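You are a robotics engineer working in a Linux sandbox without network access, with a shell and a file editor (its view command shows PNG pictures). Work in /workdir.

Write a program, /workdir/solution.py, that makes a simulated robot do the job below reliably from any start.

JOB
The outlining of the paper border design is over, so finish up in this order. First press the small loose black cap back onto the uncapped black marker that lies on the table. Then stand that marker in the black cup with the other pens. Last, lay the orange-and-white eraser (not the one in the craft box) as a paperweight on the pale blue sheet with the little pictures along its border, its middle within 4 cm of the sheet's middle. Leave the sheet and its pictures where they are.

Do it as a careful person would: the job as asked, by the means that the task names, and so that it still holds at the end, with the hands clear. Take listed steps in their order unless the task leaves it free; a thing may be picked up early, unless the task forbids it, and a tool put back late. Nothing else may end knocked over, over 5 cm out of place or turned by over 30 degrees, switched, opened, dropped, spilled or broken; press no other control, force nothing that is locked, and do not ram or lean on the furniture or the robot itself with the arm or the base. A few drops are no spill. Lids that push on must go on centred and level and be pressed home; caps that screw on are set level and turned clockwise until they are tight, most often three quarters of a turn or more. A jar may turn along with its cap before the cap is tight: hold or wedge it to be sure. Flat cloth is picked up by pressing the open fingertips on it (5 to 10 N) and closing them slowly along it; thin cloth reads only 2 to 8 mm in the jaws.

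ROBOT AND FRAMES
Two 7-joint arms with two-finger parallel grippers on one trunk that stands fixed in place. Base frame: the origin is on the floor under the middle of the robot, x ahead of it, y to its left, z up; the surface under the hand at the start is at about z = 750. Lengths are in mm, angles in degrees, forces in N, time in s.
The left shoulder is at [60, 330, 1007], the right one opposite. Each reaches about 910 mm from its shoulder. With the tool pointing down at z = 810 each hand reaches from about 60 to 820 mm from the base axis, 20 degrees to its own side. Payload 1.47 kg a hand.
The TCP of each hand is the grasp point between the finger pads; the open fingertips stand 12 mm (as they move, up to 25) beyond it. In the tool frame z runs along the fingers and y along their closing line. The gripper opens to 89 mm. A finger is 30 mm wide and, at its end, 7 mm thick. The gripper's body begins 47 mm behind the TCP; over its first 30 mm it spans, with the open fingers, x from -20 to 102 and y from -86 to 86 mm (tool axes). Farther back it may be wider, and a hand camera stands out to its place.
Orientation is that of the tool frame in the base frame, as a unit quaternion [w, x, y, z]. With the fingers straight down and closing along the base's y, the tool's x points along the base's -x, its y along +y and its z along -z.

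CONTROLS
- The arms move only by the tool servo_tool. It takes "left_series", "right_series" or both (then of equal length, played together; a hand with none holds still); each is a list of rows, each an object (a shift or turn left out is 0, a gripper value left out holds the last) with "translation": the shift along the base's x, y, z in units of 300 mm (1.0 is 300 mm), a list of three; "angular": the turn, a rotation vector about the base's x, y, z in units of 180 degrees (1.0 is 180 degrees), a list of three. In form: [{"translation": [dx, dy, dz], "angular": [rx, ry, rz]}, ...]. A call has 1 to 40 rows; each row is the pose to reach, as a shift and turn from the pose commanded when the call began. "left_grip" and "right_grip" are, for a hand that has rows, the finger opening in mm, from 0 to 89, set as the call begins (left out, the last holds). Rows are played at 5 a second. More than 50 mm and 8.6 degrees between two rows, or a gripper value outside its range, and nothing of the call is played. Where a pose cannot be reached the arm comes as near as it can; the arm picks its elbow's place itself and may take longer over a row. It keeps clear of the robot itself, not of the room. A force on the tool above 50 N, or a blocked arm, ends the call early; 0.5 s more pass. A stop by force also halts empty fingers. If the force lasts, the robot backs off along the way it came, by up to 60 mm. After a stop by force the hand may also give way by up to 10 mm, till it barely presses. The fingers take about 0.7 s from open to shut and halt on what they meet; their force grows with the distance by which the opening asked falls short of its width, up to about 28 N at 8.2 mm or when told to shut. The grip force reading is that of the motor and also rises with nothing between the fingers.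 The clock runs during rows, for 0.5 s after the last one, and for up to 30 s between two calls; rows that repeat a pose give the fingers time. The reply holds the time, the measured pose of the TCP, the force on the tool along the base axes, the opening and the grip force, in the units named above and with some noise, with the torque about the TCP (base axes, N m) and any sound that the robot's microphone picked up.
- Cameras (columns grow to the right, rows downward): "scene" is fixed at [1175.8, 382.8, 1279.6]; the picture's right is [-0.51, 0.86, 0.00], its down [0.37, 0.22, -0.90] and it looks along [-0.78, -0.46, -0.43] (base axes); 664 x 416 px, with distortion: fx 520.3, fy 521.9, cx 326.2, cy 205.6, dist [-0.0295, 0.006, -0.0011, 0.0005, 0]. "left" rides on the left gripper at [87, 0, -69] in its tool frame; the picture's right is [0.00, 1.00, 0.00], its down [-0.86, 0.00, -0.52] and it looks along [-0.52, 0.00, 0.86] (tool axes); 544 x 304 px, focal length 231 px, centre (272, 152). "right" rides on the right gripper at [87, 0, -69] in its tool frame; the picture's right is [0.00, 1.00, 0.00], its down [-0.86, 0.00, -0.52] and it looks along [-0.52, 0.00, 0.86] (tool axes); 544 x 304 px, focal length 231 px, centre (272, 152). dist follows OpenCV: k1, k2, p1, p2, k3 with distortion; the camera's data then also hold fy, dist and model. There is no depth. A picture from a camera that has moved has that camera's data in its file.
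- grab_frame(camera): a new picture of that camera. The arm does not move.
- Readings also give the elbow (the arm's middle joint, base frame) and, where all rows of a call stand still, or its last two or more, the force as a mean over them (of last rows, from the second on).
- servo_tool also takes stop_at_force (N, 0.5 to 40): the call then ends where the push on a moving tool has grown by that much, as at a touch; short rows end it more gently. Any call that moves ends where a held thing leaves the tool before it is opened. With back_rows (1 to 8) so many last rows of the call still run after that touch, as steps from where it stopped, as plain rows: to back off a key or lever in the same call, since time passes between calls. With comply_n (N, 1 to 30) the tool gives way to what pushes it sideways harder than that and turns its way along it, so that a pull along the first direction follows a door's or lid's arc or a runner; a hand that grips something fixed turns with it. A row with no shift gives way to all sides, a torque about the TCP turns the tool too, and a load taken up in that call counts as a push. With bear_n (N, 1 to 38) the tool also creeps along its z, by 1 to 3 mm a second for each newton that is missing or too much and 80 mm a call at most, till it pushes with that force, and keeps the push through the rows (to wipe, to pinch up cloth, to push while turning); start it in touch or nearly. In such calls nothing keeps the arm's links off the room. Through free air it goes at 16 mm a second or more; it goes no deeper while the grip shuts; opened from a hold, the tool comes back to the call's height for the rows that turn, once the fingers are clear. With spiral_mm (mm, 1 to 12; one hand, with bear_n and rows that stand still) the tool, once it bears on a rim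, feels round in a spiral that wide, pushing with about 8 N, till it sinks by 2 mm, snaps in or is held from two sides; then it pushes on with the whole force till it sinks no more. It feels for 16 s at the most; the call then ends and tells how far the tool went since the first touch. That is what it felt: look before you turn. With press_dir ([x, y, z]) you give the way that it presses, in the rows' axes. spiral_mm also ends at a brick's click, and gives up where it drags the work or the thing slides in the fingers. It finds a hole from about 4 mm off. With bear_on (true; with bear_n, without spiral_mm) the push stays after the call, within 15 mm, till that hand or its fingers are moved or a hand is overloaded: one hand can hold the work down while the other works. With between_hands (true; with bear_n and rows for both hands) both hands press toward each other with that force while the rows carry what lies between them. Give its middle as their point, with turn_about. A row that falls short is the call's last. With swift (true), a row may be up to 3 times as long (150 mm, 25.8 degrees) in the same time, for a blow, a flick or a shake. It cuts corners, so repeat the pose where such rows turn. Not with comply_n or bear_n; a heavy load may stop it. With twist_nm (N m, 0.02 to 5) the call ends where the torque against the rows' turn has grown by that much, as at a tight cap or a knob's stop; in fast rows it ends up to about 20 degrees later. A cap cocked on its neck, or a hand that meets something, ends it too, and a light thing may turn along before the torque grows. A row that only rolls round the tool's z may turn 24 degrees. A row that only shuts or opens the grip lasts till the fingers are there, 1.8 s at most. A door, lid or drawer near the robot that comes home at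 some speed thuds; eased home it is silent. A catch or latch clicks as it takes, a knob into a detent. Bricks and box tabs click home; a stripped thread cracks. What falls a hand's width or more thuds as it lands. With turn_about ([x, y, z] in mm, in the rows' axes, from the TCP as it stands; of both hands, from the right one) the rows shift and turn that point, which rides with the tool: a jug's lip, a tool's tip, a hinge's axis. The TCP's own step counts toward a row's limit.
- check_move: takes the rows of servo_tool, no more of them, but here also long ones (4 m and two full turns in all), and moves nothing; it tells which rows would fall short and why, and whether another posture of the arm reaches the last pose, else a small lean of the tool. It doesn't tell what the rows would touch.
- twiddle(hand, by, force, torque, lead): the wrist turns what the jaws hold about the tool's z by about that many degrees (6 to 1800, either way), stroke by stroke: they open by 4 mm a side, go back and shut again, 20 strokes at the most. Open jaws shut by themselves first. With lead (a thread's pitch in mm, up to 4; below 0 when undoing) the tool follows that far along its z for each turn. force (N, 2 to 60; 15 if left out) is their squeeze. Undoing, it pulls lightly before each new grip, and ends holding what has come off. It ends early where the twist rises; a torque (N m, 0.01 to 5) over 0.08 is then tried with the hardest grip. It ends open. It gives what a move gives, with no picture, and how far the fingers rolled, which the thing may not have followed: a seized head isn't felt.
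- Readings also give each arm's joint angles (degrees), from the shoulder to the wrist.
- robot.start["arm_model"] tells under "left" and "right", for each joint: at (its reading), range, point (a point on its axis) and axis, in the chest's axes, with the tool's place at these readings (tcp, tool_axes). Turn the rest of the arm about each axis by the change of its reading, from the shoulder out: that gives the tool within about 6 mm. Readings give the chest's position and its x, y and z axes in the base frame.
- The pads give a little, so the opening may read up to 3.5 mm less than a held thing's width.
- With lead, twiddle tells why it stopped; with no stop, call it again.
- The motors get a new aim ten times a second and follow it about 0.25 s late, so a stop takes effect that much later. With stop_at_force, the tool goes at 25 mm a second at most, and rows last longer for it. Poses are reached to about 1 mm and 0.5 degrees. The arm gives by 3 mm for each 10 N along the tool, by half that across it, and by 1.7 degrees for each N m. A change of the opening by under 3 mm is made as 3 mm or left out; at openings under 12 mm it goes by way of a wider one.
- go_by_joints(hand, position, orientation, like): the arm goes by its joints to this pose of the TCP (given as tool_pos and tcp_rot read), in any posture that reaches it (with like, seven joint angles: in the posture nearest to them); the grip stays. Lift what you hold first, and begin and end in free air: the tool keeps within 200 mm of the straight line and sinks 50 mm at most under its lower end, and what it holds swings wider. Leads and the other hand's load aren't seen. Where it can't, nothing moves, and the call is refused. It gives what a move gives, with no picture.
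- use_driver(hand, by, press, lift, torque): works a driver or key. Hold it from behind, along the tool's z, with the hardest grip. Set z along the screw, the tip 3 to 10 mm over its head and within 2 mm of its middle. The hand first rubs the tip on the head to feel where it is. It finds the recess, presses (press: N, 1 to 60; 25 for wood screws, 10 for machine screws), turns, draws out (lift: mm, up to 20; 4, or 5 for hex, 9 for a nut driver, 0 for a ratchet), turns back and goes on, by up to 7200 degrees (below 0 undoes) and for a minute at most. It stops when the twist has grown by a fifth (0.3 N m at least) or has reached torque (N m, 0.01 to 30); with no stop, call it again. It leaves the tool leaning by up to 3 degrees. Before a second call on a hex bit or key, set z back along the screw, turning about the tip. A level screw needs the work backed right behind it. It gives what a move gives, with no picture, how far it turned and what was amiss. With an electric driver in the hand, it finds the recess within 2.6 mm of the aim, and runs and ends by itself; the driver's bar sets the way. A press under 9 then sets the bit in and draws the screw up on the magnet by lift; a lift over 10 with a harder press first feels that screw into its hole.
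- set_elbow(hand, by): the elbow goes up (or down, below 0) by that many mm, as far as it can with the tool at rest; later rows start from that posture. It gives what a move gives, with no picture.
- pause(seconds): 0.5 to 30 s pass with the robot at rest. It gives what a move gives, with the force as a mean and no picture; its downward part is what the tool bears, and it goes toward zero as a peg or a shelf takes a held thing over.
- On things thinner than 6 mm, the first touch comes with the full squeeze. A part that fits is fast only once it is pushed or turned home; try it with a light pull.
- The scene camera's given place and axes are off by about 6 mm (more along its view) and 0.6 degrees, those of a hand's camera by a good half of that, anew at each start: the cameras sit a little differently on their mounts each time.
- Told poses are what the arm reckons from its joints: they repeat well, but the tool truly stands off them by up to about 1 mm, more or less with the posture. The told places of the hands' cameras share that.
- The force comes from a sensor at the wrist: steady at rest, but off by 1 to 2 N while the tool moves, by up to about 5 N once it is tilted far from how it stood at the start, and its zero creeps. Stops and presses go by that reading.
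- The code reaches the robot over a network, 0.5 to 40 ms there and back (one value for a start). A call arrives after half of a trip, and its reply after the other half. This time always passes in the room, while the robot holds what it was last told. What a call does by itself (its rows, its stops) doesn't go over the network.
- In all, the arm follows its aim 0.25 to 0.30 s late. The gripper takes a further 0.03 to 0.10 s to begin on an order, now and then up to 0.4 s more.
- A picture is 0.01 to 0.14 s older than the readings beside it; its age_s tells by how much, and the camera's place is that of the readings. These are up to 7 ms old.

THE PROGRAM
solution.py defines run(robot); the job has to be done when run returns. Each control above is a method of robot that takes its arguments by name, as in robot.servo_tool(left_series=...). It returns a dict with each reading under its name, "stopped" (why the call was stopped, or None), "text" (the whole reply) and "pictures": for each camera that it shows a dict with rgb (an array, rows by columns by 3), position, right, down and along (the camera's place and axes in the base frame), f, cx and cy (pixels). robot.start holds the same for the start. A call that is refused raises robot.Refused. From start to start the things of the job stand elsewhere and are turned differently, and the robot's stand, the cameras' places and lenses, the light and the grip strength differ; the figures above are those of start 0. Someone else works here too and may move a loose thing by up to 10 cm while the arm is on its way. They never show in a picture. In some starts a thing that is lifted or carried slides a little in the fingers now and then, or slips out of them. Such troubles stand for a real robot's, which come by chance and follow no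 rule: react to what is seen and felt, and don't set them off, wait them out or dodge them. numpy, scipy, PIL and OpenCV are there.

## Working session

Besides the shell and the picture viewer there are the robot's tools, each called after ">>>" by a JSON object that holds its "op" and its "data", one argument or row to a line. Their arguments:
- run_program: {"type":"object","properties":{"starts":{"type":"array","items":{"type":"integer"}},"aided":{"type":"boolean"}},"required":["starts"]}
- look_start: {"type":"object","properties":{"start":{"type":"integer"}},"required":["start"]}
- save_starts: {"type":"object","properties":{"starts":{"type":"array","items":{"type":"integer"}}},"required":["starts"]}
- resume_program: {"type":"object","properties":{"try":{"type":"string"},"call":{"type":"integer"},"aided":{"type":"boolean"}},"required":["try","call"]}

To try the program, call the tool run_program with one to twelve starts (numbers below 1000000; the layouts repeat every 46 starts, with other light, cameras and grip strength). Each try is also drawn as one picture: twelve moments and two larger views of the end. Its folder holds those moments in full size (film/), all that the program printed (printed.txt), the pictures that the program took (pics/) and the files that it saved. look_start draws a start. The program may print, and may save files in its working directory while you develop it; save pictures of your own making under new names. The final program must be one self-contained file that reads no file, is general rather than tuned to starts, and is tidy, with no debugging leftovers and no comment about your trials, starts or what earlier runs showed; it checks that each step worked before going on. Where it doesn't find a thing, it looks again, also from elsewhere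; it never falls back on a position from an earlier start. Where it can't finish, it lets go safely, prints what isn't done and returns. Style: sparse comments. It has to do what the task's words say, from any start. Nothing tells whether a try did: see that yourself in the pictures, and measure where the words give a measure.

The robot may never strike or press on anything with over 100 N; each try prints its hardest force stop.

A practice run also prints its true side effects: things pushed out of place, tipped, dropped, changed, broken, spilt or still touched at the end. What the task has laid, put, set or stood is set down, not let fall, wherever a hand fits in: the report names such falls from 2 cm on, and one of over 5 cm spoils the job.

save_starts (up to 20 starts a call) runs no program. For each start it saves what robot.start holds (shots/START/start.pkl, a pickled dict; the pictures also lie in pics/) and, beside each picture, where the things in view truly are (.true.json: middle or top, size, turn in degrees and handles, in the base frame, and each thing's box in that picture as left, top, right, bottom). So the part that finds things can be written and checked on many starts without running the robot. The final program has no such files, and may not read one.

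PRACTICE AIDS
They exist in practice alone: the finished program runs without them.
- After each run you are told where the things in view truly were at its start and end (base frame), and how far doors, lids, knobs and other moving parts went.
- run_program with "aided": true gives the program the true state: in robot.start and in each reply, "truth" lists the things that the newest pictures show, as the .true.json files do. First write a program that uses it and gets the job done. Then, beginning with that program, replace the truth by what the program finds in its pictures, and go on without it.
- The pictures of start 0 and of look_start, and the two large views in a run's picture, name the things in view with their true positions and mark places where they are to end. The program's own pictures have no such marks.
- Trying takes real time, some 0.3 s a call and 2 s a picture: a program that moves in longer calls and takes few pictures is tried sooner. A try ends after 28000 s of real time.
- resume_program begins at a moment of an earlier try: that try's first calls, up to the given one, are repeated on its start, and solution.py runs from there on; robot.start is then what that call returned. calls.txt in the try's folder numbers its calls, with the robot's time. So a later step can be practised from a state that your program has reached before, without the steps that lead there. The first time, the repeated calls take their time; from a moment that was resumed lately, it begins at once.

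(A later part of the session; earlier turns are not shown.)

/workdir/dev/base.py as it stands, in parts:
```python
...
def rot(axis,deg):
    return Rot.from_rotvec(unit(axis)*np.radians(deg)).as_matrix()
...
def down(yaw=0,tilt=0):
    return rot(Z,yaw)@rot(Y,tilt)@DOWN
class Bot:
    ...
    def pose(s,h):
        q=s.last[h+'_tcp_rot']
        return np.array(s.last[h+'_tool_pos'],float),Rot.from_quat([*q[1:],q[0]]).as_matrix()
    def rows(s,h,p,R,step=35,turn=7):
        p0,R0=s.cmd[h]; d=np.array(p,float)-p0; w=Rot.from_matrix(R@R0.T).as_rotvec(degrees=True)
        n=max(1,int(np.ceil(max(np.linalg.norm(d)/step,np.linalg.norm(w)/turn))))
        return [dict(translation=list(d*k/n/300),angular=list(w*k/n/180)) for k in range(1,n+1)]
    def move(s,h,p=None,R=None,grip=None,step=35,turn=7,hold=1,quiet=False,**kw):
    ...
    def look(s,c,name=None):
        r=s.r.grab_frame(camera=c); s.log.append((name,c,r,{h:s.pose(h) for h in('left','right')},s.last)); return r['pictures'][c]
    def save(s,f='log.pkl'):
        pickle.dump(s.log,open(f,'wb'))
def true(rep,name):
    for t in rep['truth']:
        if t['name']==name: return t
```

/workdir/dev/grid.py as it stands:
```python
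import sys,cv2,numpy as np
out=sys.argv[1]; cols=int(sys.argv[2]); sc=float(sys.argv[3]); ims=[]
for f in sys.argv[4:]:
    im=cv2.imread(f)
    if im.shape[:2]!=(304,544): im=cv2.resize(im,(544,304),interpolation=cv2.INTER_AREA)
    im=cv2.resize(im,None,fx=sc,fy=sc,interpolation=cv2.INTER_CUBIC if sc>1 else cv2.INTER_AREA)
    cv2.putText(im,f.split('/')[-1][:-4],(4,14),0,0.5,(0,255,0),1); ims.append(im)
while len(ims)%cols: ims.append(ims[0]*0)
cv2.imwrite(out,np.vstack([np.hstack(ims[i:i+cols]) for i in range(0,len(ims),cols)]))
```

```bash
cd /workdir; cat > dev/e2.py <<'E'
def run(robot):
    np.set_printoptions(suppress=True,precision=1,linewidth=200)
    b=Bot(robot)
    def T(name,cam):
        b.look(cam); t=true(b.log[-1][2],name); print('   truth',t); return t
    mk=np.array(true(robot.start,'permanent marker')['centre'])
    b.move('left',mk+[0,0,200],down(90)); b.move('left',mk+[0,0,120],down(179))
    t=T('permanent marker','left'); mk=np.array(t['centre']); yaw=(t['yaw']-90+90)%180-90
    d=rot(Z,yaw)@X
    g=mk+12*d
    b.move('left',g+[0,0,45],down(180+yaw),grip=30)
    t=T('permanent marker','left')
    b.move('left',[g[0],g[1],765],stop_at_force=4,step=10)
    print(b.last['text'])
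    print(b.pose('left')[0])
    b.move('left',b.pose('left')[0]+[0,0,2.0])
    b.move('left',grip=0,hold=3)
    b.look('left')
    b.move('left',b.cmd['left'][0]+[0,0,60])
    T('permanent marker','left'); print(b.pose('left'))
    RL=rot(X,-45)@down(90)
    P=np.array([370,60,900.])
    dL=RL[:,0]
    pl=P-55*dL-19*RL[:,2]
    b.move('left',pl+[0,100,0],down(90))
    b.move('left',pl+[0,100,0],RL)
    cap=np.array([400,50,767.])
    b.move('right',cap+[0,-100,250],down(-90)); b.move('right',cap+[0,-30,120],down(-179))
    t=T('permanent marker cap','right'); cap=np.array(t['centre'])
    b.move('right',cap+[0,0,70],down(-179),grip=30)
    t=T('permanent marker cap','right'); cap=np.array(t['centre'])
    b.move('right',[cap[0],cap[1],787],step=15)
    b.look('right')
    b.move('right',grip=0,hold=3)
    b.look('right')
    b.move('right',b.cmd['right'][0]+[0,0,60])
    T('permanent marker cap','right');print(b.pose('right'))
    RR=rot(X,45)@down(-180)
    pr=P-37*RR[:,2]
    print(robot.check_move(right_series=b.rows('right',pr+dL*40,RR)))
    b.move('right',pr+dL*40,RR)
    b.move('left',pl,RL)
    T('permanent marker','left');T('permanent marker cap','right'); b.look('scene')
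    b.move('right',pr+dL*10,RR)
    T('permanent marker cap','left');T('permanent marker','right'); b.look('scene')
    b.move('right',pr+dL*2,RR)
    T('permanent marker cap','left');T('permanent marker','right')
    for k in range(0,36,2):
        r=b.move('right',pr-dL*k,RR,quiet=True,hold=2)
        print(k,RR.T@(b.pose('right')[0]-pr),RR.T@r['right_wrist_force'],RL.T@r['left_wrist_force'],r['right_gripper_width'],r['left_gripper_width'],r['stopped'],[l for l in r['text'].split('\n') if 'sound' in l or 'click' in l])
        if np.linalg.norm(r['right_wrist_force'])>35: break
    T('permanent marker cap','left');T('permanent marker','right')
    b.move('right',b.cmd['right'][0]+dL*5)
    b.move('right',grip=30,hold=3)
    b.move('right',b.cmd['right'][0]+dL*40)
    T('permanent marker cap','left');T('permanent marker','right');print(true(b.log[-1][2],'permanent marker cap'));b.look('scene')
    b.save()
E
cat dev/base.py dev/e2.py > solution.py
```

```text
(no output)
```

>>> {"op": "run_program", "data": {
  "starts": [0],
  "aided": true
}}

```text
start 0: the program ran to its end; ended at 61 s after 63 calls; force stops 0; side effects: none; picture: runs/005_start0/film.png
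truly, at the start (base frame, mm): permanent marker middle [387.0, 230.0, 756.0], turned 90.0 degrees; pen cup middle [589.0, -91.0, 796.0], turned -167.0 degrees; eraser middle [335.0, -53.0, 756.0], turned 114.0 degrees; border sheet middle [787.0, -106.0, 750.0], its own corners [[904.0, -238.0, 750.0], [886.0, 41.0, 750.0], [670.0, 26.0, 750.0], [688.0, -252.0, 750.0]], 100% lying open; ballpoint pen cap middle [557.0, -115.0, 876.0], turned -129.0 degrees; gel pen cap middle [570.0, -127.0, 882.0], turned -85.0 degrees; felt pen cap middle [590.0, -132.0, 888.0], turned -37.0 degrees; felt pen cap middle [608.0, -128.0, 894.0], turned 12.0 degrees; permanent marker cap middle [400.0, 50.0, 767.0], turned 90.0 degrees; pencil middle [555.0, -97.0, 840.0], turned -177.0 degrees; felt pen cap middle [622.0, -114.0, 886.0], turned 63.0 degrees; highlighter cap middle [578.0, -79.0, 848.0], turned -17.0 degrees; whiteboard marker cap middle [607.0, -88.0, 871.0], turned 132.0 degrees; rubber roller middle [534.0, 384.0, 762.0], turned 98.0 degrees; paint marker cap middle [597.0, -74.0, 864.0], turned -132.0 degrees; lamp cut-out middle [626.0, 224.0, 750.0], its own corners [[636.0, 197.0, 750.0], [639.0, 229.0, 750.0], [608.0, 236.0, 750.0], [621.0, 200.0, 750.0]], 100% lying open
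truly, at the end (base frame, mm): permanent marker middle [379.0, 318.0, 756.0], turned -29.0 degrees; pen cup middle [589.0, -91.0, 796.0], turned -167.0 degrees; eraser middle [335.0, -53.0, 756.0], turned 114.0 degrees; border sheet middle [787.0, -106.0, 750.0], its own corners [[904.0, -238.0, 750.0], [886.0, 41.0, 750.0], [670.0, 26.0, 750.0], [688.0, -252.0, 750.0]], 100% lying open; permanent marker cap middle [385.0, 62.0, 756.0], turned 106.0 degrees; ballpoint pen cap middle [557.0, -115.0, 876.0], turned -129.0 degrees; pencil middle [555.0, -97.0, 840.0], turned -177.0 degrees; highlighter cap middle [578.0, -79.0, 848.0], turned -17.0 degrees; gel pen cap middle [570.0, -127.0, 882.0], turned -85.0 degrees; paint marker cap middle [597.0, -74.0, 864.0], turned -132.0 degrees; whiteboard marker cap middle [607.0, -88.0, 871.0], turned 132.0 degrees; felt pen cap middle [590.0, -132.0, 888.0], turned -37.0 degrees; paint marker middle [597.0, -74.0, 815.0], turned -132.0 degrees; felt pen cap middle [608.0, -128.0, 894.0], turned 12.0 degrees; felt pen middle [589.0, -123.0, 827.0], turned -37.0 degrees; whiteboard marker middle [607.0, -88.0, 818.0], turned 132.0 degrees
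truly, parts that move: roller drum turns from 0 (shut) to 360 (open) degrees: 0.6 at the start, 0.6 to 0.6 on the way, 0.6 at the end
.0, 756.0], 'size': [11.0, 11.0, 134.0], 'yaw': -29.0, 'tilt': 90, 'foot_top_z': [750.0, 761.0]}
0 [ 0.5 -0.   0.1] [ 0.2 -0.6  0.6] [-0.2  0.1 -0.1] 12.5 0.0 None []
2 [ 0.2 -0.2  1.7] [-0.2 -0.4  0.5] [-0.1  0.2  0.1] 12.5 0.0 None []
4 [0.3 0.6 3.9] [ 0.1 -0.5  0.4] [-0.1  0.1 -0. ] 12.5 0.0 None []
6 [ 0.2 -0.3  6.6] [ 0.  -0.5  0.5] [0.  0.2 0. ] 12.5 0.0 None []
8 [-0.1 -0.1  7.9] [ 0.1 -0.6  0.4] [-0.2  0.2 -0.1] 12.5 0.0 None []
10 [ 0.3  0.5 10.2] [ 0.  -0.4  0.3] [0.  0.2 0.1] 12.5 0.0 None []
12 [ 0.2  0.3 11.7] [-0.1 -0.6  0.1] [ 0.   0.2 -0.3] 12.5 0.0 None []
14 [ 0.4 -0.  13.4] [-0.2 -0.8  0.2] [-0.1  0.2 -0.1] 12.5 0.0 None []
16 [-0.4  0.2 16.3] [ 0.  -0.6  0.1] [-0.2  0.2 -0.2] 12.5 0.0 None []
18 [-0.1  0.1 18. ] [ 0.1 -1.1  0.1] [-0.1  0.1 -0. ] 12.5 0.0 None []
20 [ 0.2 -0.3 19.7] [ 0.1 -0.8  0.4] [-0.1  0.  -0.1] 12.5 0.0 None []
22 [ 0.5  0.2 21.9] [ 0.2 -0.6  0.5] [-0.4  0.  -0.2] 12.5 0.0 None []
24 [-0.1  0.4 23.3] [ 0.  -0.4  0.5] [ 0.1  0.1 -0.2] 12.5 0.0 None []
26 [-0.1 -0.2 25.9] [-0.3 -0.8  0.2] [-0.1  0.  -0. ] 12.5 0.0 None []
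28 [ 0.2  0.1 28. ] [-0.1 -0.7  0.1] [-0.1  0.   0.1] 12.5 0.0 None []
30 [ 0.5  0.1 29.7] [ 0.1 -0.4  0.1] [-0.1  0.1  0.1] 12.5 0.0 None []
32 [-0.1  0.4 31.6] [ 0.  -0.4  0.3] [-0.2  0.  -0.2] 12.5 0.0 None []
34 [ 0.3  0.4 34. ] [ 0.  -0.7  0.3] [-0.3 -0.1 -0. ] 12.5 0.0 None []
   truth {'name': 'permanent marker cap', 'centre': [371.0, 72.0, 888.0], 'size': [12.0, 12.0, 34.0], 'yaw': 88.0, 'tilt': 45, 'foot_top_z': [871.0, 904.0]}
   truth {'name': 'permanent marker', 'centre': [379.0, 318.0, 756.0], 'size': [11.0, 11.0, 134.0], 'yaw': -29.0, 'tilt': 90, 'foot_top_z': [750.0, 761.0]}
right t 58.4 err [ 0.3 -0.6 -0.6] 0.0 F [-0.1, 0.7, 0.5] w 12.5 28.1 j [55.3, -1.6, -11.5, 139.4, 77.3, 31.2, -21.8] None
right t 59.9 err [ 0.3 -0.6 -0.6] 0.0 F [-0.1, 0.6, 0.4] w 30.4 0.1 j [55.3, -1.6, -11.5, 139.4, 77.3, 31.2, -21.8] None
right t 61.0 err [-0.1 -0.7 -0.1] 0.0 F [0.0, 0.9, 0.1] w 30.4 0.0 j [52.8, -9.2, -12.7, 142.9, 68.3, 33.6, -15.5] None
   truth {'name': 'permanent marker cap', 'centre': [385.0, 62.0, 756.0], 'size': [12.0, 12.0, 34.0], 'yaw': 106.0, 'tilt': 90, 'foot_top_z': [748.0, 764.0]}
   truth {'name': 'permanent marker', 'centre': [379.0, 318.0, 756.0], 'size': [11.0, 11.0, 134.0], 'yaw': -29.0, 'tilt': 90, 'foot_top_z': [750.0, 761.0]}
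{'name': 'permanent marker cap', 'centre': [385.0, 62.0, 756.0], 'size': [12.0, 12.0, 34.0], 'yaw': 106.0, 'tilt': 90, 'foot_top_z': [748.0, 764.0]}
```

```bash
cd /workdir; head -60 runs/005_start0/printed.txt | cut -c1-220;  python3 dev/grid.py pics/g.png 4 0.7 $(ls runs/005_start0/pics/*.png | grep -v 000_)
```

```text
left t 3.4 err [-0.2  0.4 -0.3] 0.2 F [0.1, -0.3, 0.0] w 88.9 0.0 j [20.6, -24.3, -3.2, 142.4, -1.7, 62.0, -71.7] None
left t 6.7 err [-0.4  0.4  0.2] 0.2 F [0.0, 0.0, 0.1] w 88.9 0.0 j [6.5, -17.4, 10.5, 150.6, 4.5, 46.7, 12.4] None
   truth {'name': 'permanent marker', 'centre': [387.0, 230.0, 756.0], 'size': [11.0, 11.0, 134.0], 'yaw': 90.0, 'tilt': 90, 'foot_top_z': [750.0, 761.0]}
left t 8.1 err [-0.2 -0.6  0.1] 0.3 F [0.0, -0.2, 0.1] w 30.0 0.0 j [5.2, -3.4, 11.5, 152.6, 1.6, 30.7, 15.1] None
   truth {'name': 'permanent marker', 'centre': [379.0, 318.0, 756.0], 'size': [11.0, 11.0, 134.0], 'yaw': -29.0, 'tilt': 90, 'foot_top_z': [750.0, 761.0]}
left t 10.0 err [0.1 0.3 9.7] 0.2 F [-0.8, -0.1, 2.9] w 30.0 0.0 j [4.9, 1.7, 11.3, 153.1, -0.5, 25.2, 16.6] stopped in row 4 (left hand): the force on the tool changed by as much as was asked; the commanded pose now lie
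clock: 10.0
left_tool_pos: [399.1, 230.3, 774.7]
left_tcp_rot: [0.001, 1.0, -0.001, 0.0]
left_wrist_force: [-0.8, -0.1, 2.9]
left_wrist_torque: [0.06, 0.04, 0.02]
left_gripper_width: 30.0
left_grasp_force: 0.0
left_joint angles: [4.9, 1.7, 11.3, 153.1, -0.5, 25.2, 16.6]
left_elbow: [118.8, 315.1, 1298.1]
right_tool_pos: [354.3, -166.7, 1117.7]
right_tcp_rot: [0.0, 0.0, 1.0, 0.0]
right_wrist_force: [-0.2, -0.1, 0.2]
right_wrist_torque: [0.02, -0.02, 0.01]
right_gripper_width: 88.9
right_grasp_force: 0.0
right_joint angles: [64.5, -30.2, -25.1, 117.0, -12.3, 90.8, -137.7]
right_elbow: [33.9, -435.1, 1284.1]
left joints allow a turn about the tool's z of: [190.0, -150.0]
chest position: [-0.2, -0.1, 1007.1]
chest axes: [[1.0, 0.0, 0.0], [0.0, 1.0, 0.0], [0.0, 0.0, 1.0]]
stopped in row 4 (left hand): the force on the tool changed by as much as was asked; the commanded pose now lies on the row's line, as far along as the tool got
[399.1 230.3 774.7]
left t 11.0 err [ 0.  -0.2  0.3] 0.1 F [0.0, -0.2, 0.1] w 30.0 0.1 j [4.9, 1.3, 11.3, 153.1, -0.2, 25.6, 16.3] None
left t 12.7 err [ 0.  -0.2  0.3] 0.1 F [0.1, -0.1, -0.1] w 0.0 22.3 j [4.9, 1.3, 11.3, 153.1, -0.2, 25.6, 16.3] None
left t 13.8 err [-0.7 -0.5  0.4] 0.1 F [-0.2, -0.1, -0.3] w 0.0 22.9 j [5.4, -9.7, 11.2, 151.2, 3.3, 38.3, 13.8] None
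   truth {'name': 'permanent marker', 'centre': [379.0, 318.0, 756.0], 'size': [11.0, 11.0, 134.0], 'yaw': -29.0, 'tilt': 90, 'foot_top_z': [750.0, 761.0]}
(array([398.4, 229.8, 837.1]), array([[ 1., -0., -0.],
       [-0., -1., -0.],
       [ 0.,  0., -1.]]))
left t 17.2 err [-0.3 -0.   0.5] 0.3 F [0.1, -0.1, -0.2] w 0.0 22.7 j [19.2, -19.4, 1.6, 152.9, 0.7, 46.2, -69.6] None
left t 19.3 err [-0.2 -0.3  0.6] 0.1 F [-0.1, 0.0, 0.0] w 0.0 22.4 j [30.7, -17.7, -34.5, 156.4, 47.3, 51.4, -126.9] None
right t 22.6 err [-0.1 -0.1 -0.3] 0.2 F [0.2, -0.2, 0.3] w 88.9 0.0 j [53.1, -7.3, -12.9, 116.5, -1.7, 70.7, -49.0] None
right t 26.0 err [ 0.3 -0.5 -0.3] 0.3 F [0.1, 0.0, 0.0] w 88.9 0.1 j [53.7, 9.0, -8.1, 120.0, 1.5, 51.3, 43.7] None
   truth {'name': 'permanent marker cap', 'centre': [400.0, 50.0, 767.0], 'size': [12.0, 12.0, 34.0], 'yaw': 90.0, 'tilt': 0, 'foot_top_z': [750.0, 784.0]}
right t 27.1 err [ 0.3 -0.3 -0.6] 0.3 F [0.1, 0.0, 0.5] w 30.0 0.1 j [58.3, 17.7, -10.6, 117.6, 4.6, 45.3, 43.9] None
   truth {'name': 'permanent marker cap', 'centre': [400.0, 50.0, 767.0], 'size': [12.0, 12.0, 34.0], 'yaw': 90.0, 'tilt': 0, 'foot_top_z': [750.0, 784.0]}
right t 28.7 err [-0.2  0.  -0.2] 0.3 F [0.0, 0.1, 0.4] w 30.0 0.1 j [57.4, 23.3, -9.4, 119.0, 6.1, 38.3, 42.9] None
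right t 30.4 err [-0.1  0.  -0.2] 0.3 F [0.2, 0.1, 0.4] w 12.5 27.9 j [57.4, 23.3, -9.4, 119.0, 6.1, 38.3, 42.9] None
right t 31.6 err [ 0.4 -0.3  0.3] 0.3 F [0.3, 0.1, 0.4] w 12.5 27.6 j [57.7, 16.6, -10.1, 117.1, 4.0, 46.9, 44.3] None
   truth {'name': 'permanent marker cap', 'centre': [400.0, 50.0, 827.0], 'size': [12.0, 12.0, 34.0], 'yaw': 90.0, 'tilt': 0, 'foot_top_z': [810.0, 844.0]}
(array([400.4,  49.7, 847.3]), array([[ 1.,  0., -0.],
       [ 0., -1., -0.],
       [-0.,  0., -1.]]))
{'stopped': None, 'text': 'every row is in reach', 'every row is in reach': '', 'truth': [{'name': 'permanent marker', 'centre': [379.0, 318.0, 756.0], 'size': [11.0, 11.0, 134.0], 'yaw': -29.0, 'tilt': 90, 'foot_top_z':
right t 33.7 err [ 0.2  0.2 -0.3] 0.1 F [-0.2, 0.8, 0.3] w 12.5 28.2 j [51.3, -14.1, -14.2, 144.4, 61.5, 36.2, -10.9] None
left t 35.0 err [-0.6 -0.7  0.4] 0.1 F [-0.1, 0.3, -0.1] w 0.0 22.1 j [42.1, -13.9, -24.3, 155.2, 64.0, 41.5, -123.7] None
   truth {'name': 'permanent marker', 'centre': [379.0, 318.0, 756.0], 'size': [11.0, 11.0, 134.0], 'yaw': -29.0, 'tilt': 90, 'foot_top_z': [750.0, 761.0]}
   truth {'name': 'permanent marker cap', 'centre': [370.0, 20.0, 940.0], 'size': [12.0, 12.0, 34.0], 'yaw': 89.0, 'tilt': 45, 'foot_top_z': [924.0, 956.0]}
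right t 36.0 err [-0.2 -0.1 -0.2] 0.0 F [0.3, 0.4, 0.6] w 12.5 27.8 j [53.6, -8.9, -13.3, 142.7, 68.5, 33.4, -15.7] None
   truth {'name': 'permanent marker cap', 'centre': [370.0, 41.0, 919.0], 'size': [12.0, 12.0, 34.0], 'yaw': 89.0, 'tilt': 45, 'foot_top_z': [903.0, 935.0]}
   truth {'name': 'permanent marker', 'centre': [379.0, 318.0, 756.0], 'size': [11.0, 11.0, 134.0], 'yaw': -29.0, 'tilt': 90, 'foot_top_z': [750.0, 761.0]}
right t 37.0 err [-0.1 -0.   0.1] 0.0 F [0.2, 0.6, 0.1] w 12.5 28.0 j [54.1, -7.5, -13.0, 142.1, 70.2, 32.9, -16.8] None
   truth {'name': 'permanent marker cap', 'centre': [370.0, 47.0, 914.0], 'size': [12.0, 12.0, 34.0], 'yaw': 89.0, 'tilt': 45, 'foot_top_z': [897.0, 930.0]}
   truth {'name': 'permanent marker', 'centre': [379.0, 318.0, 756.0], 'size': [11.0, 11.0, 134.0], 'yaw': -29.0, 'tilt': 90, 'foot_top_z': [750.0, 761.0]}
```

View /workdir/pics/g.png

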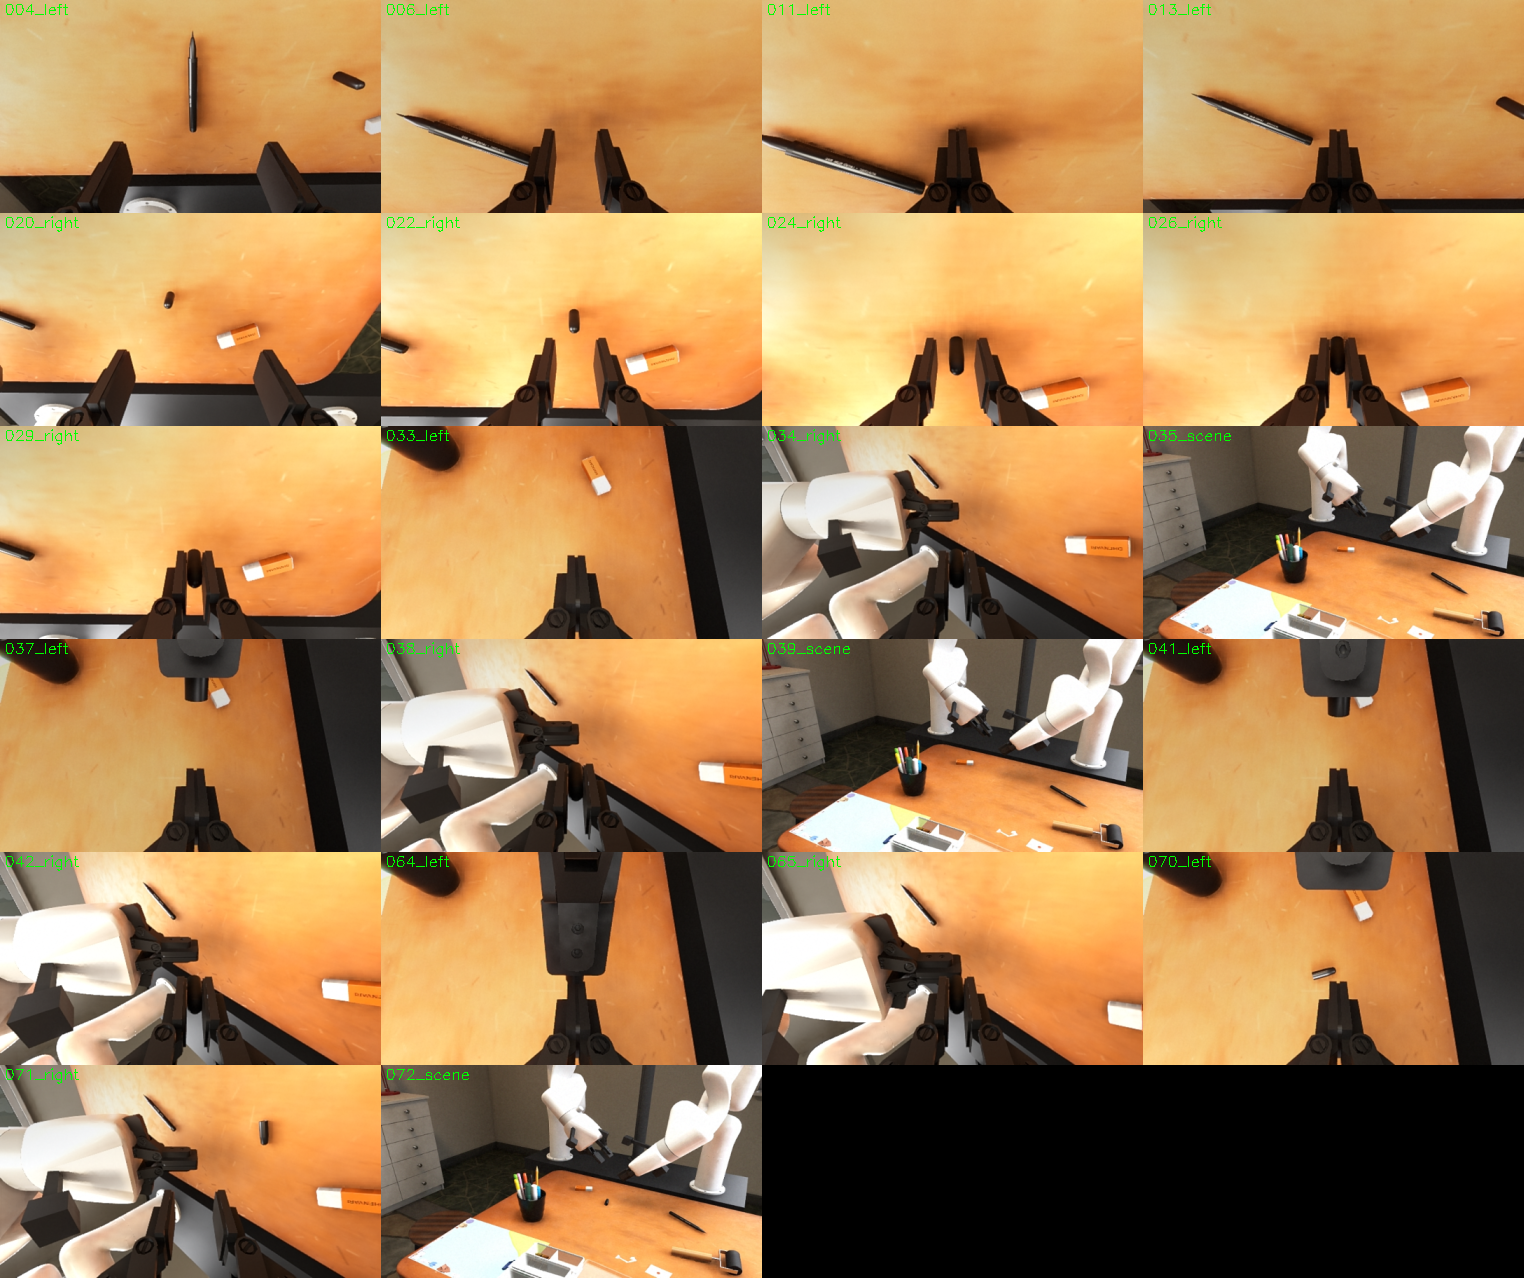

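```bash
cd /workdir; python3 - <<'E'
s=open('dev/e2.py').read()
old=s[s.index("    t=T('permanent marker','left'); mk="):s.index("    b.move('left',[g[0],g[1],765]")]
new="""    for k in range(2):
        t=T('permanent marker','left'); mk=np.array(t['centre']); yaw=(t['yaw']-90+90)%180-90
        d=rot(Z,yaw)@X
        g=mk+12*d
        b.move('left',g+[0,0,55],down(180+yaw),grip=30)
    t=T('permanent marker','left')
"""
s=s.replace(old,new).replace("    RL=rot(X,-45)","    b.move('left',b.cmd['left'][0]+[0,0,60],down(150))\n    RL=rot(X,-45)").replace("print(b.last['text'])","")
open('dev/e2.py','w').write(s)
E
cat dev/base.py dev/e2.py > solution.py
```

```text
(no output)
```

>>> {"op": "run_program", "data": {
  "starts": [0],
  "aided": true
}}

```text
start 0: the program ran to its end; ended at 62 s after 66 calls; force stops 0; side effects: none; picture: runs/006_start0/film.png
truly, at the start (base frame, mm): permanent marker middle [387.0, 230.0, 756.0], turned 90.0 degrees; pen cup middle [589.0, -91.0, 796.0], turned -167.0 degrees; eraser middle [335.0, -53.0, 756.0], turned 114.0 degrees; border sheet middle [787.0, -106.0, 750.0], its own corners [[904.0, -238.0, 750.0], [886.0, 41.0, 750.0], [670.0, 26.0, 750.0], [688.0, -252.0, 750.0]], 100% lying open; ballpoint pen cap middle [557.0, -115.0, 876.0], turned -129.0 degrees; gel pen cap middle [570.0, -127.0, 882.0], turned -85.0 degrees; felt pen cap middle [590.0, -132.0, 888.0], turned -37.0 degrees; felt pen cap middle [608.0, -128.0, 894.0], turned 12.0 degrees; permanent marker cap middle [400.0, 50.0, 767.0], turned 90.0 degrees; pencil middle [555.0, -97.0, 840.0], turned -177.0 degrees; felt pen cap middle [622.0, -114.0, 886.0], turned 63.0 degrees; highlighter cap middle [578.0,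 -79.0, 848.0], turned -17.0 degrees; whiteboard marker cap middle [607.0, -88.0, 871.0], turned 132.0 degrees; rubber roller middle [534.0, 384.0, 762.0], turned 98.0 degrees; paint marker cap middle [597.0, -74.0, 864.0], turned -132.0 degrees; lamp cut-out middle [626.0, 224.0, 750.0], its own corners [[636.0, 197.0, 750.0], [639.0, 229.0, 750.0], [608.0, 236.0, 750.0], [621.0, 200.0, 750.0]], 100% lying open
truly, at the end (base frame, mm): permanent marker middle [338.0, 183.0, 756.0], turned -19.0 degrees; pen cup middle [589.0, -91.0, 796.0], turned -167.0 degrees; eraser middle [335.0, -53.0, 756.0], turned 114.0 degrees; border sheet middle [787.0, -106.0, 750.0], its own corners [[904.0, -238.0, 750.0], [886.0, 41.0, 750.0], [670.0, 26.0, 750.0], [688.0, -252.0, 750.0]], 100% lying open; permanent marker cap middle [420.0, 179.0, 756.0], turned -15.0 degrees; ballpoint pen cap middle [557.0, -115.0, 876.0], turned -129.0 degrees; pencil middle [555.0, -97.0, 840.0], turned -177.0 degrees; highlighter cap middle [578.0, -79.0, 848.0], turned -17.0 degrees; gel pen cap middle [570.0, -127.0, 882.0], turned -85.0 degrees; paint marker cap middle [597.0, -74.0, 864.0], turned -132.0 degrees; whiteboard marker cap middle [607.0, -88.0, 871.0], turned 132.0 degrees; felt pen cap middle [590.0, -132.0, 888.0], turned -37.0 degrees; paint marker middle [597.0, -74.0, 815.0], turned -132.0 degrees; felt pen cap middle [608.0, -128.0, 894.0], turned 12.0 degrees; felt pen middle [589.0, -123.0, 827.0], turned -37.0 degrees; whiteboard marker middle [607.0, -88.0, 818.0], turned 132.0 degrees
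truly, parts that move: roller drum turns from 0 (shut) to 360 (open) degrees: 0.6 at the start, 0.6 to 0.6 on the way, 0.6 at the end
], 'size': [11.0, 11.0, 134.0], 'yaw': -19.0, 'tilt': 90, 'foot_top_z': [748.0, 764.0]}
0 [-0.5  0.1  0.2] [-0.1 -0.5  0.2] [-0.3  0.1 -0.1] 12.5 0.0 None []
2 [ 0.2 -0.3  2.5] [ 0.1 -0.7  0.3] [-0.2 -0.2 -0.2] 12.5 0.0 None []
4 [-0.4  0.1  4.2] [ 0.  -0.7  0.3] [-0.1 -0.1 -0.4] 12.5 0.0 None []
6 [-0.1 -0.3  6.3] [ 0.1 -0.6  0.4] [-0.3 -0.2 -0. ] 12.5 0.0 None []
8 [ 0.4 -0.5  7.8] [ 0.  -0.5  0.4] [ 0.  -0.  -0.1] 12.5 0.0 None []
10 [-0.1  0.7 10. ] [ 0.  -0.7  0.3] [-0.1  0.1 -0.1] 12.5 0.0 None []
12 [ 0.1  0.4 11.8] [ 0.  -0.7  0.3] [-0.3  0.  -0. ] 12.5 0.0 None []
14 [ 0.6  0.1 13.4] [-0.1 -0.8  0.1] [-0.1 -0.1 -0. ] 12.5 0.0 None []
16 [-0.4 -0.2 15.7] [ 0.  -1.   0.1] [-0.1 -0.1 -0.1] 12.5 0.0 None []
18 [-0.2  0.3 18.3] [ 0.1 -0.5  0.5] [-0.1 -0.1 -0.1] 12.5 0.0 None []
20 [ 0.2  0.1 20. ] [ 0.2 -0.7  0.4] [-0.1  0.  -0.1] 12.5 0.0 None []
22 [-0.   0.1 21.7] [ 0.1 -0.5  0.5] [-0.3  0.  -0. ] 12.5 0.0 None []
24 [ 0.1  0.1 23.4] [ 0.  -0.6  0.4] [ 0.1 -0.1 -0.1] 12.5 0.0 None []
26 [ 0.4  0.3 25.7] [ 0.  -0.6  0. ] [-0.1 -0.1 -0.1] 12.5 0.0 None []
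28 [-0.6  0.2 27.7] [ 0.2 -0.5  0.2] [-0.3 -0.1 -0.1] 12.5 0.0 None []
30 [-0.3 -0.3 29.5] [-0.1 -0.5  0.4] [-0.1  0.1 -0.2] 12.5 0.0 None []
32 [ 0.4  0.4 32. ] [ 0.2 -0.6  0.1] [-0.2 -0.2 -0.2] 12.5 0.0 None []
34 [ 0.5  0.1 33.9] [ 0.1 -0.6  0.1] [-0.1  0.1 -0.1] 12.5 0.0 None []
   truth {'name': 'permanent marker cap', 'centre': [371.0, 72.0, 888.0], 'size': [12.0, 12.0, 34.0], 'yaw': 89.0, 'tilt': 45, 'foot_top_z': [872.0, 905.0]}
   truth {'name': 'permanent marker', 'centre': [338.0, 183.0, 756.0], 'size': [11.0, 11.0, 134.0], 'yaw': -19.0, 'tilt': 90, 'foot_top_z': [748.0, 764.0]}
right t 59.5 err [ 0.4 -0.5 -0.7] 0.1 F [0.2, 1.0, 0.3] w 12.5 27.7 j [54.9, -1.6, -11.2, 139.4, 77.5, 31.4, -22.2] None
right t 61.0 err [ 0.3 -0.6  0.5] 0.1 F [0.2, 1.0, 0.4] w 30.4 0.1 j [54.9, -1.7, -11.2, 139.4, 77.3, 31.4, -21.9] None
right t 62.2 err [-0.3 -0.5  0.1] 0.1 F [0.1, 0.8, 0.1] w 30.4 0.1 j [52.5, -9.1, -12.4, 142.9, 68.5, 33.8, -15.8] None
   truth {'name': 'permanent marker cap', 'centre': [420.0, 179.0, 756.0], 'size': [12.0, 12.0, 34.0], 'yaw': -15.0, 'tilt': 90, 'foot_top_z': [748.0, 764.0]}
   truth {'name': 'permanent marker', 'centre': [338.0, 183.0, 756.0], 'size': [11.0, 11.0, 134.0], 'yaw': -19.0, 'tilt': 90, 'foot_top_z': [748.0, 764.0]}
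{'name': 'permanent marker cap', 'centre': [420.0, 179.0, 756.0], 'size': [12.0, 12.0, 34.0], 'yaw': -15.0, 'tilt': 90, 'foot_top_z': [748.0, 764.0]}
```

```bash
cd /workdir; head -22 runs/006_start0/printed.txt | cut -c1-330;  python3 dev/grid.py pics/g.png 3 0.7 $(ls runs/006_start0/pics/*.png | grep -v 000_ | head -6)
```

```text
left t 3.4 err [ 0.  -0.3  0.3] 0.3 F [-0.3, -0.3, 0.2] w 88.9 0.0 j [20.6, -24.2, -3.2, 142.1, -1.5, 62.2, -71.7] None
left t 6.7 err [-0.1 -0.2  0.2] 0.1 F [0.0, -0.1, 0.0] w 88.9 0.0 j [6.5, -17.3, 10.6, 150.6, 4.4, 46.6, 12.6] None
   truth {'name': 'permanent marker', 'centre': [387.0, 230.0, 756.0], 'size': [11.0, 11.0, 134.0], 'yaw': 90.0, 'tilt': 90, 'foot_top_z': [750.0, 761.0]}
left t 7.9 err [ 0.  -0.1  0.1] 0.1 F [0.0, -0.3, 0.3] w 30.0 0.0 j [5.3, -5.2, 11.3, 152.3, 2.1, 32.8, 14.9] None
   truth {'name': 'permanent marker', 'centre': [387.0, 230.0, 756.0], 'size': [11.0, 11.0, 134.0], 'yaw': 90.0, 'tilt': 90, 'foot_top_z': [750.0, 761.0]}
left t 8.8 err [ 0.  -0.1  0.2] 0.2 F [0.0, 0.0, 0.1] w 30.0 0.0 j [5.3, -5.3, 11.3, 152.3, 2.1, 32.8, 14.8] None
   truth {'name': 'permanent marker', 'centre': [387.0, 230.0, 756.0], 'size': [11.0, 11.0, 134.0], 'yaw': 90.0, 'tilt': 90, 'foot_top_z': [750.0, 761.0]}
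left t 11.2 err [ 0.  -0.2 10. ] 0.2 F [-0.1, -0.1, 0.3] w 30.0 0.0 j [5.0, 1.7, 11.3, 153.1, -0.6, 25.2, 16.9] stopped in row 5 (left hand): the force on the tool changed by as much as was asked; the commanded pose now lies on the row's line, as far along as the tool got
[399.  229.8 775. ]
left t 12.1 err [-0.4  0.2  0.3] 0.0 F [0.0, -0.2, 0.1] w 30.0 0.0 j [5.0, 1.2, 11.3, 153.1, -0.3, 25.6, 16.6] None
left t 13.6 err [-0.3  0.2  0.3] 0.0 F [-0.1, -0.2, 0.1] w 11.0 27.8 j [5.0, 1.2, 11.3, 153.1, -0.3, 25.6, 16.6] None
left t 14.8 err [-0.5  0.  -0.6] 0.0 F [0.1, 0.2, -0.3] w 11.0 27.6 j [5.5, -9.6, 11.2, 151.2, 3.2, 38.1, 14.1] None
   truth {'name': 'permanent marker', 'centre': [387.0, 230.0, 815.0], 'size': [11.0, 11.0, 134.0], 'yaw': 90.0, 'tilt': 90, 'foot_top_z': [809.0, 821.0]}
(array([398.5, 229.8, 836.4]), array([[ 1., -0.,  0.],
       [ 0., -1., -0.],
       [ 0.,  0., -1.]]))
left t 16.5 err [-0.2  0.3 -0.1] 0.2 F [0.1, 0.1, -0.1] w 11.0 28.1 j [9.3, -17.0, 7.0, 146.5, 2.6, 50.7, -15.6] None
left t 18.1 err [11.3  7.1  8.8] 23.0 F [0.0, -0.2, 0.2] w 0.0 22.8 j [15.7, -18.5, 3.3, 150.4, 1.3, 48.0, -49.0] stopped in row 6 (left hand): the held thing left the tool; the commanded pose is now the measured one
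left t 20.4 err [-0.1  0.7 -0. ] 0.1 F [0.1, 0.3, 0.1] w 0.0 22.4 j [33.3, -18.0, -37.2, 156.3, 46.3, 51.0, -126.4] None
right t 23.8 err [ 0.5  0.  -0.2] 0.2 F [0.2, 0.2, 0.3] w 88.9 0.0 j [53.1, -7.2, -12.9, 116.4, -1.8, 70.7, -49.1] None
right t 27.1 err [-0.1 -0.2  0. ] 0.3 F [-0.1, 0.0, 0.4] w 88.9 0.1 j [53.7, 8.7, -8.1, 120.4, 1.6, 50.8, 43.7] None
   truth {'name': 'permanent marker cap', 'centre': [400.0, 50.0, 767.0], 'size': [12.0, 12.0, 34.0], 'yaw': 90.0, 'tilt': 0, 'foot_top_z': [750.0, 784.0]}
```

View /workdir/pics/g.png

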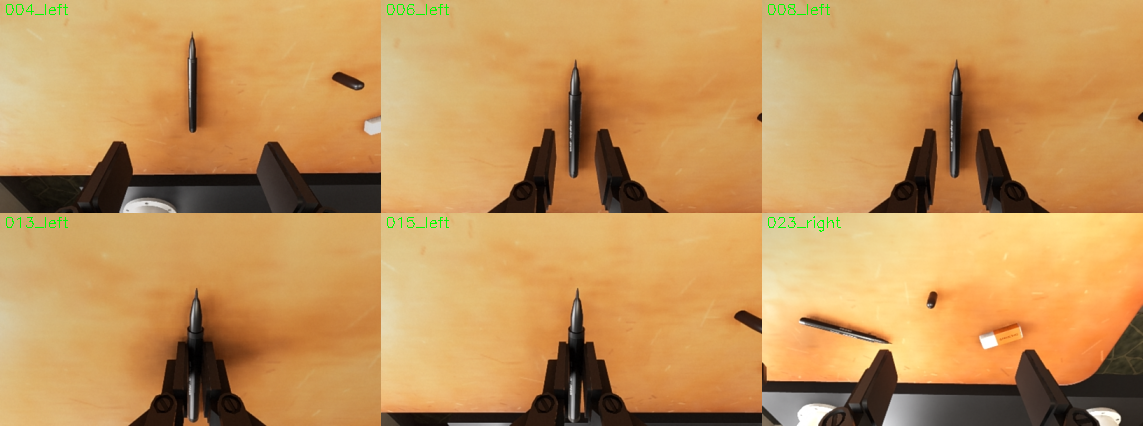

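```bash
cd /workdir; python3 - <<'E'
s=open('dev/e2.py').read()
s=s.replace("    cap=np.array([400,50,767.])\n","    if b.last['left_gripper_width']<5: return\n    cap=np.array([400,50,767.])\n")
s=s.replace("    b.move('left',pl,RL)\n","    b.move('left',pl,RL)\n    if b.last['left_gripper_width']<5 or b.last['right_gripper_width']<5: return\n")
s=s.replace("print(robot.check_move(right_series=b.rows('right',pr+dL*40,RR)))","")
open('dev/e2.py','w').write(s)
E
cat dev/base.py dev/e2.py > solution.py
```

```text
(no output)
```

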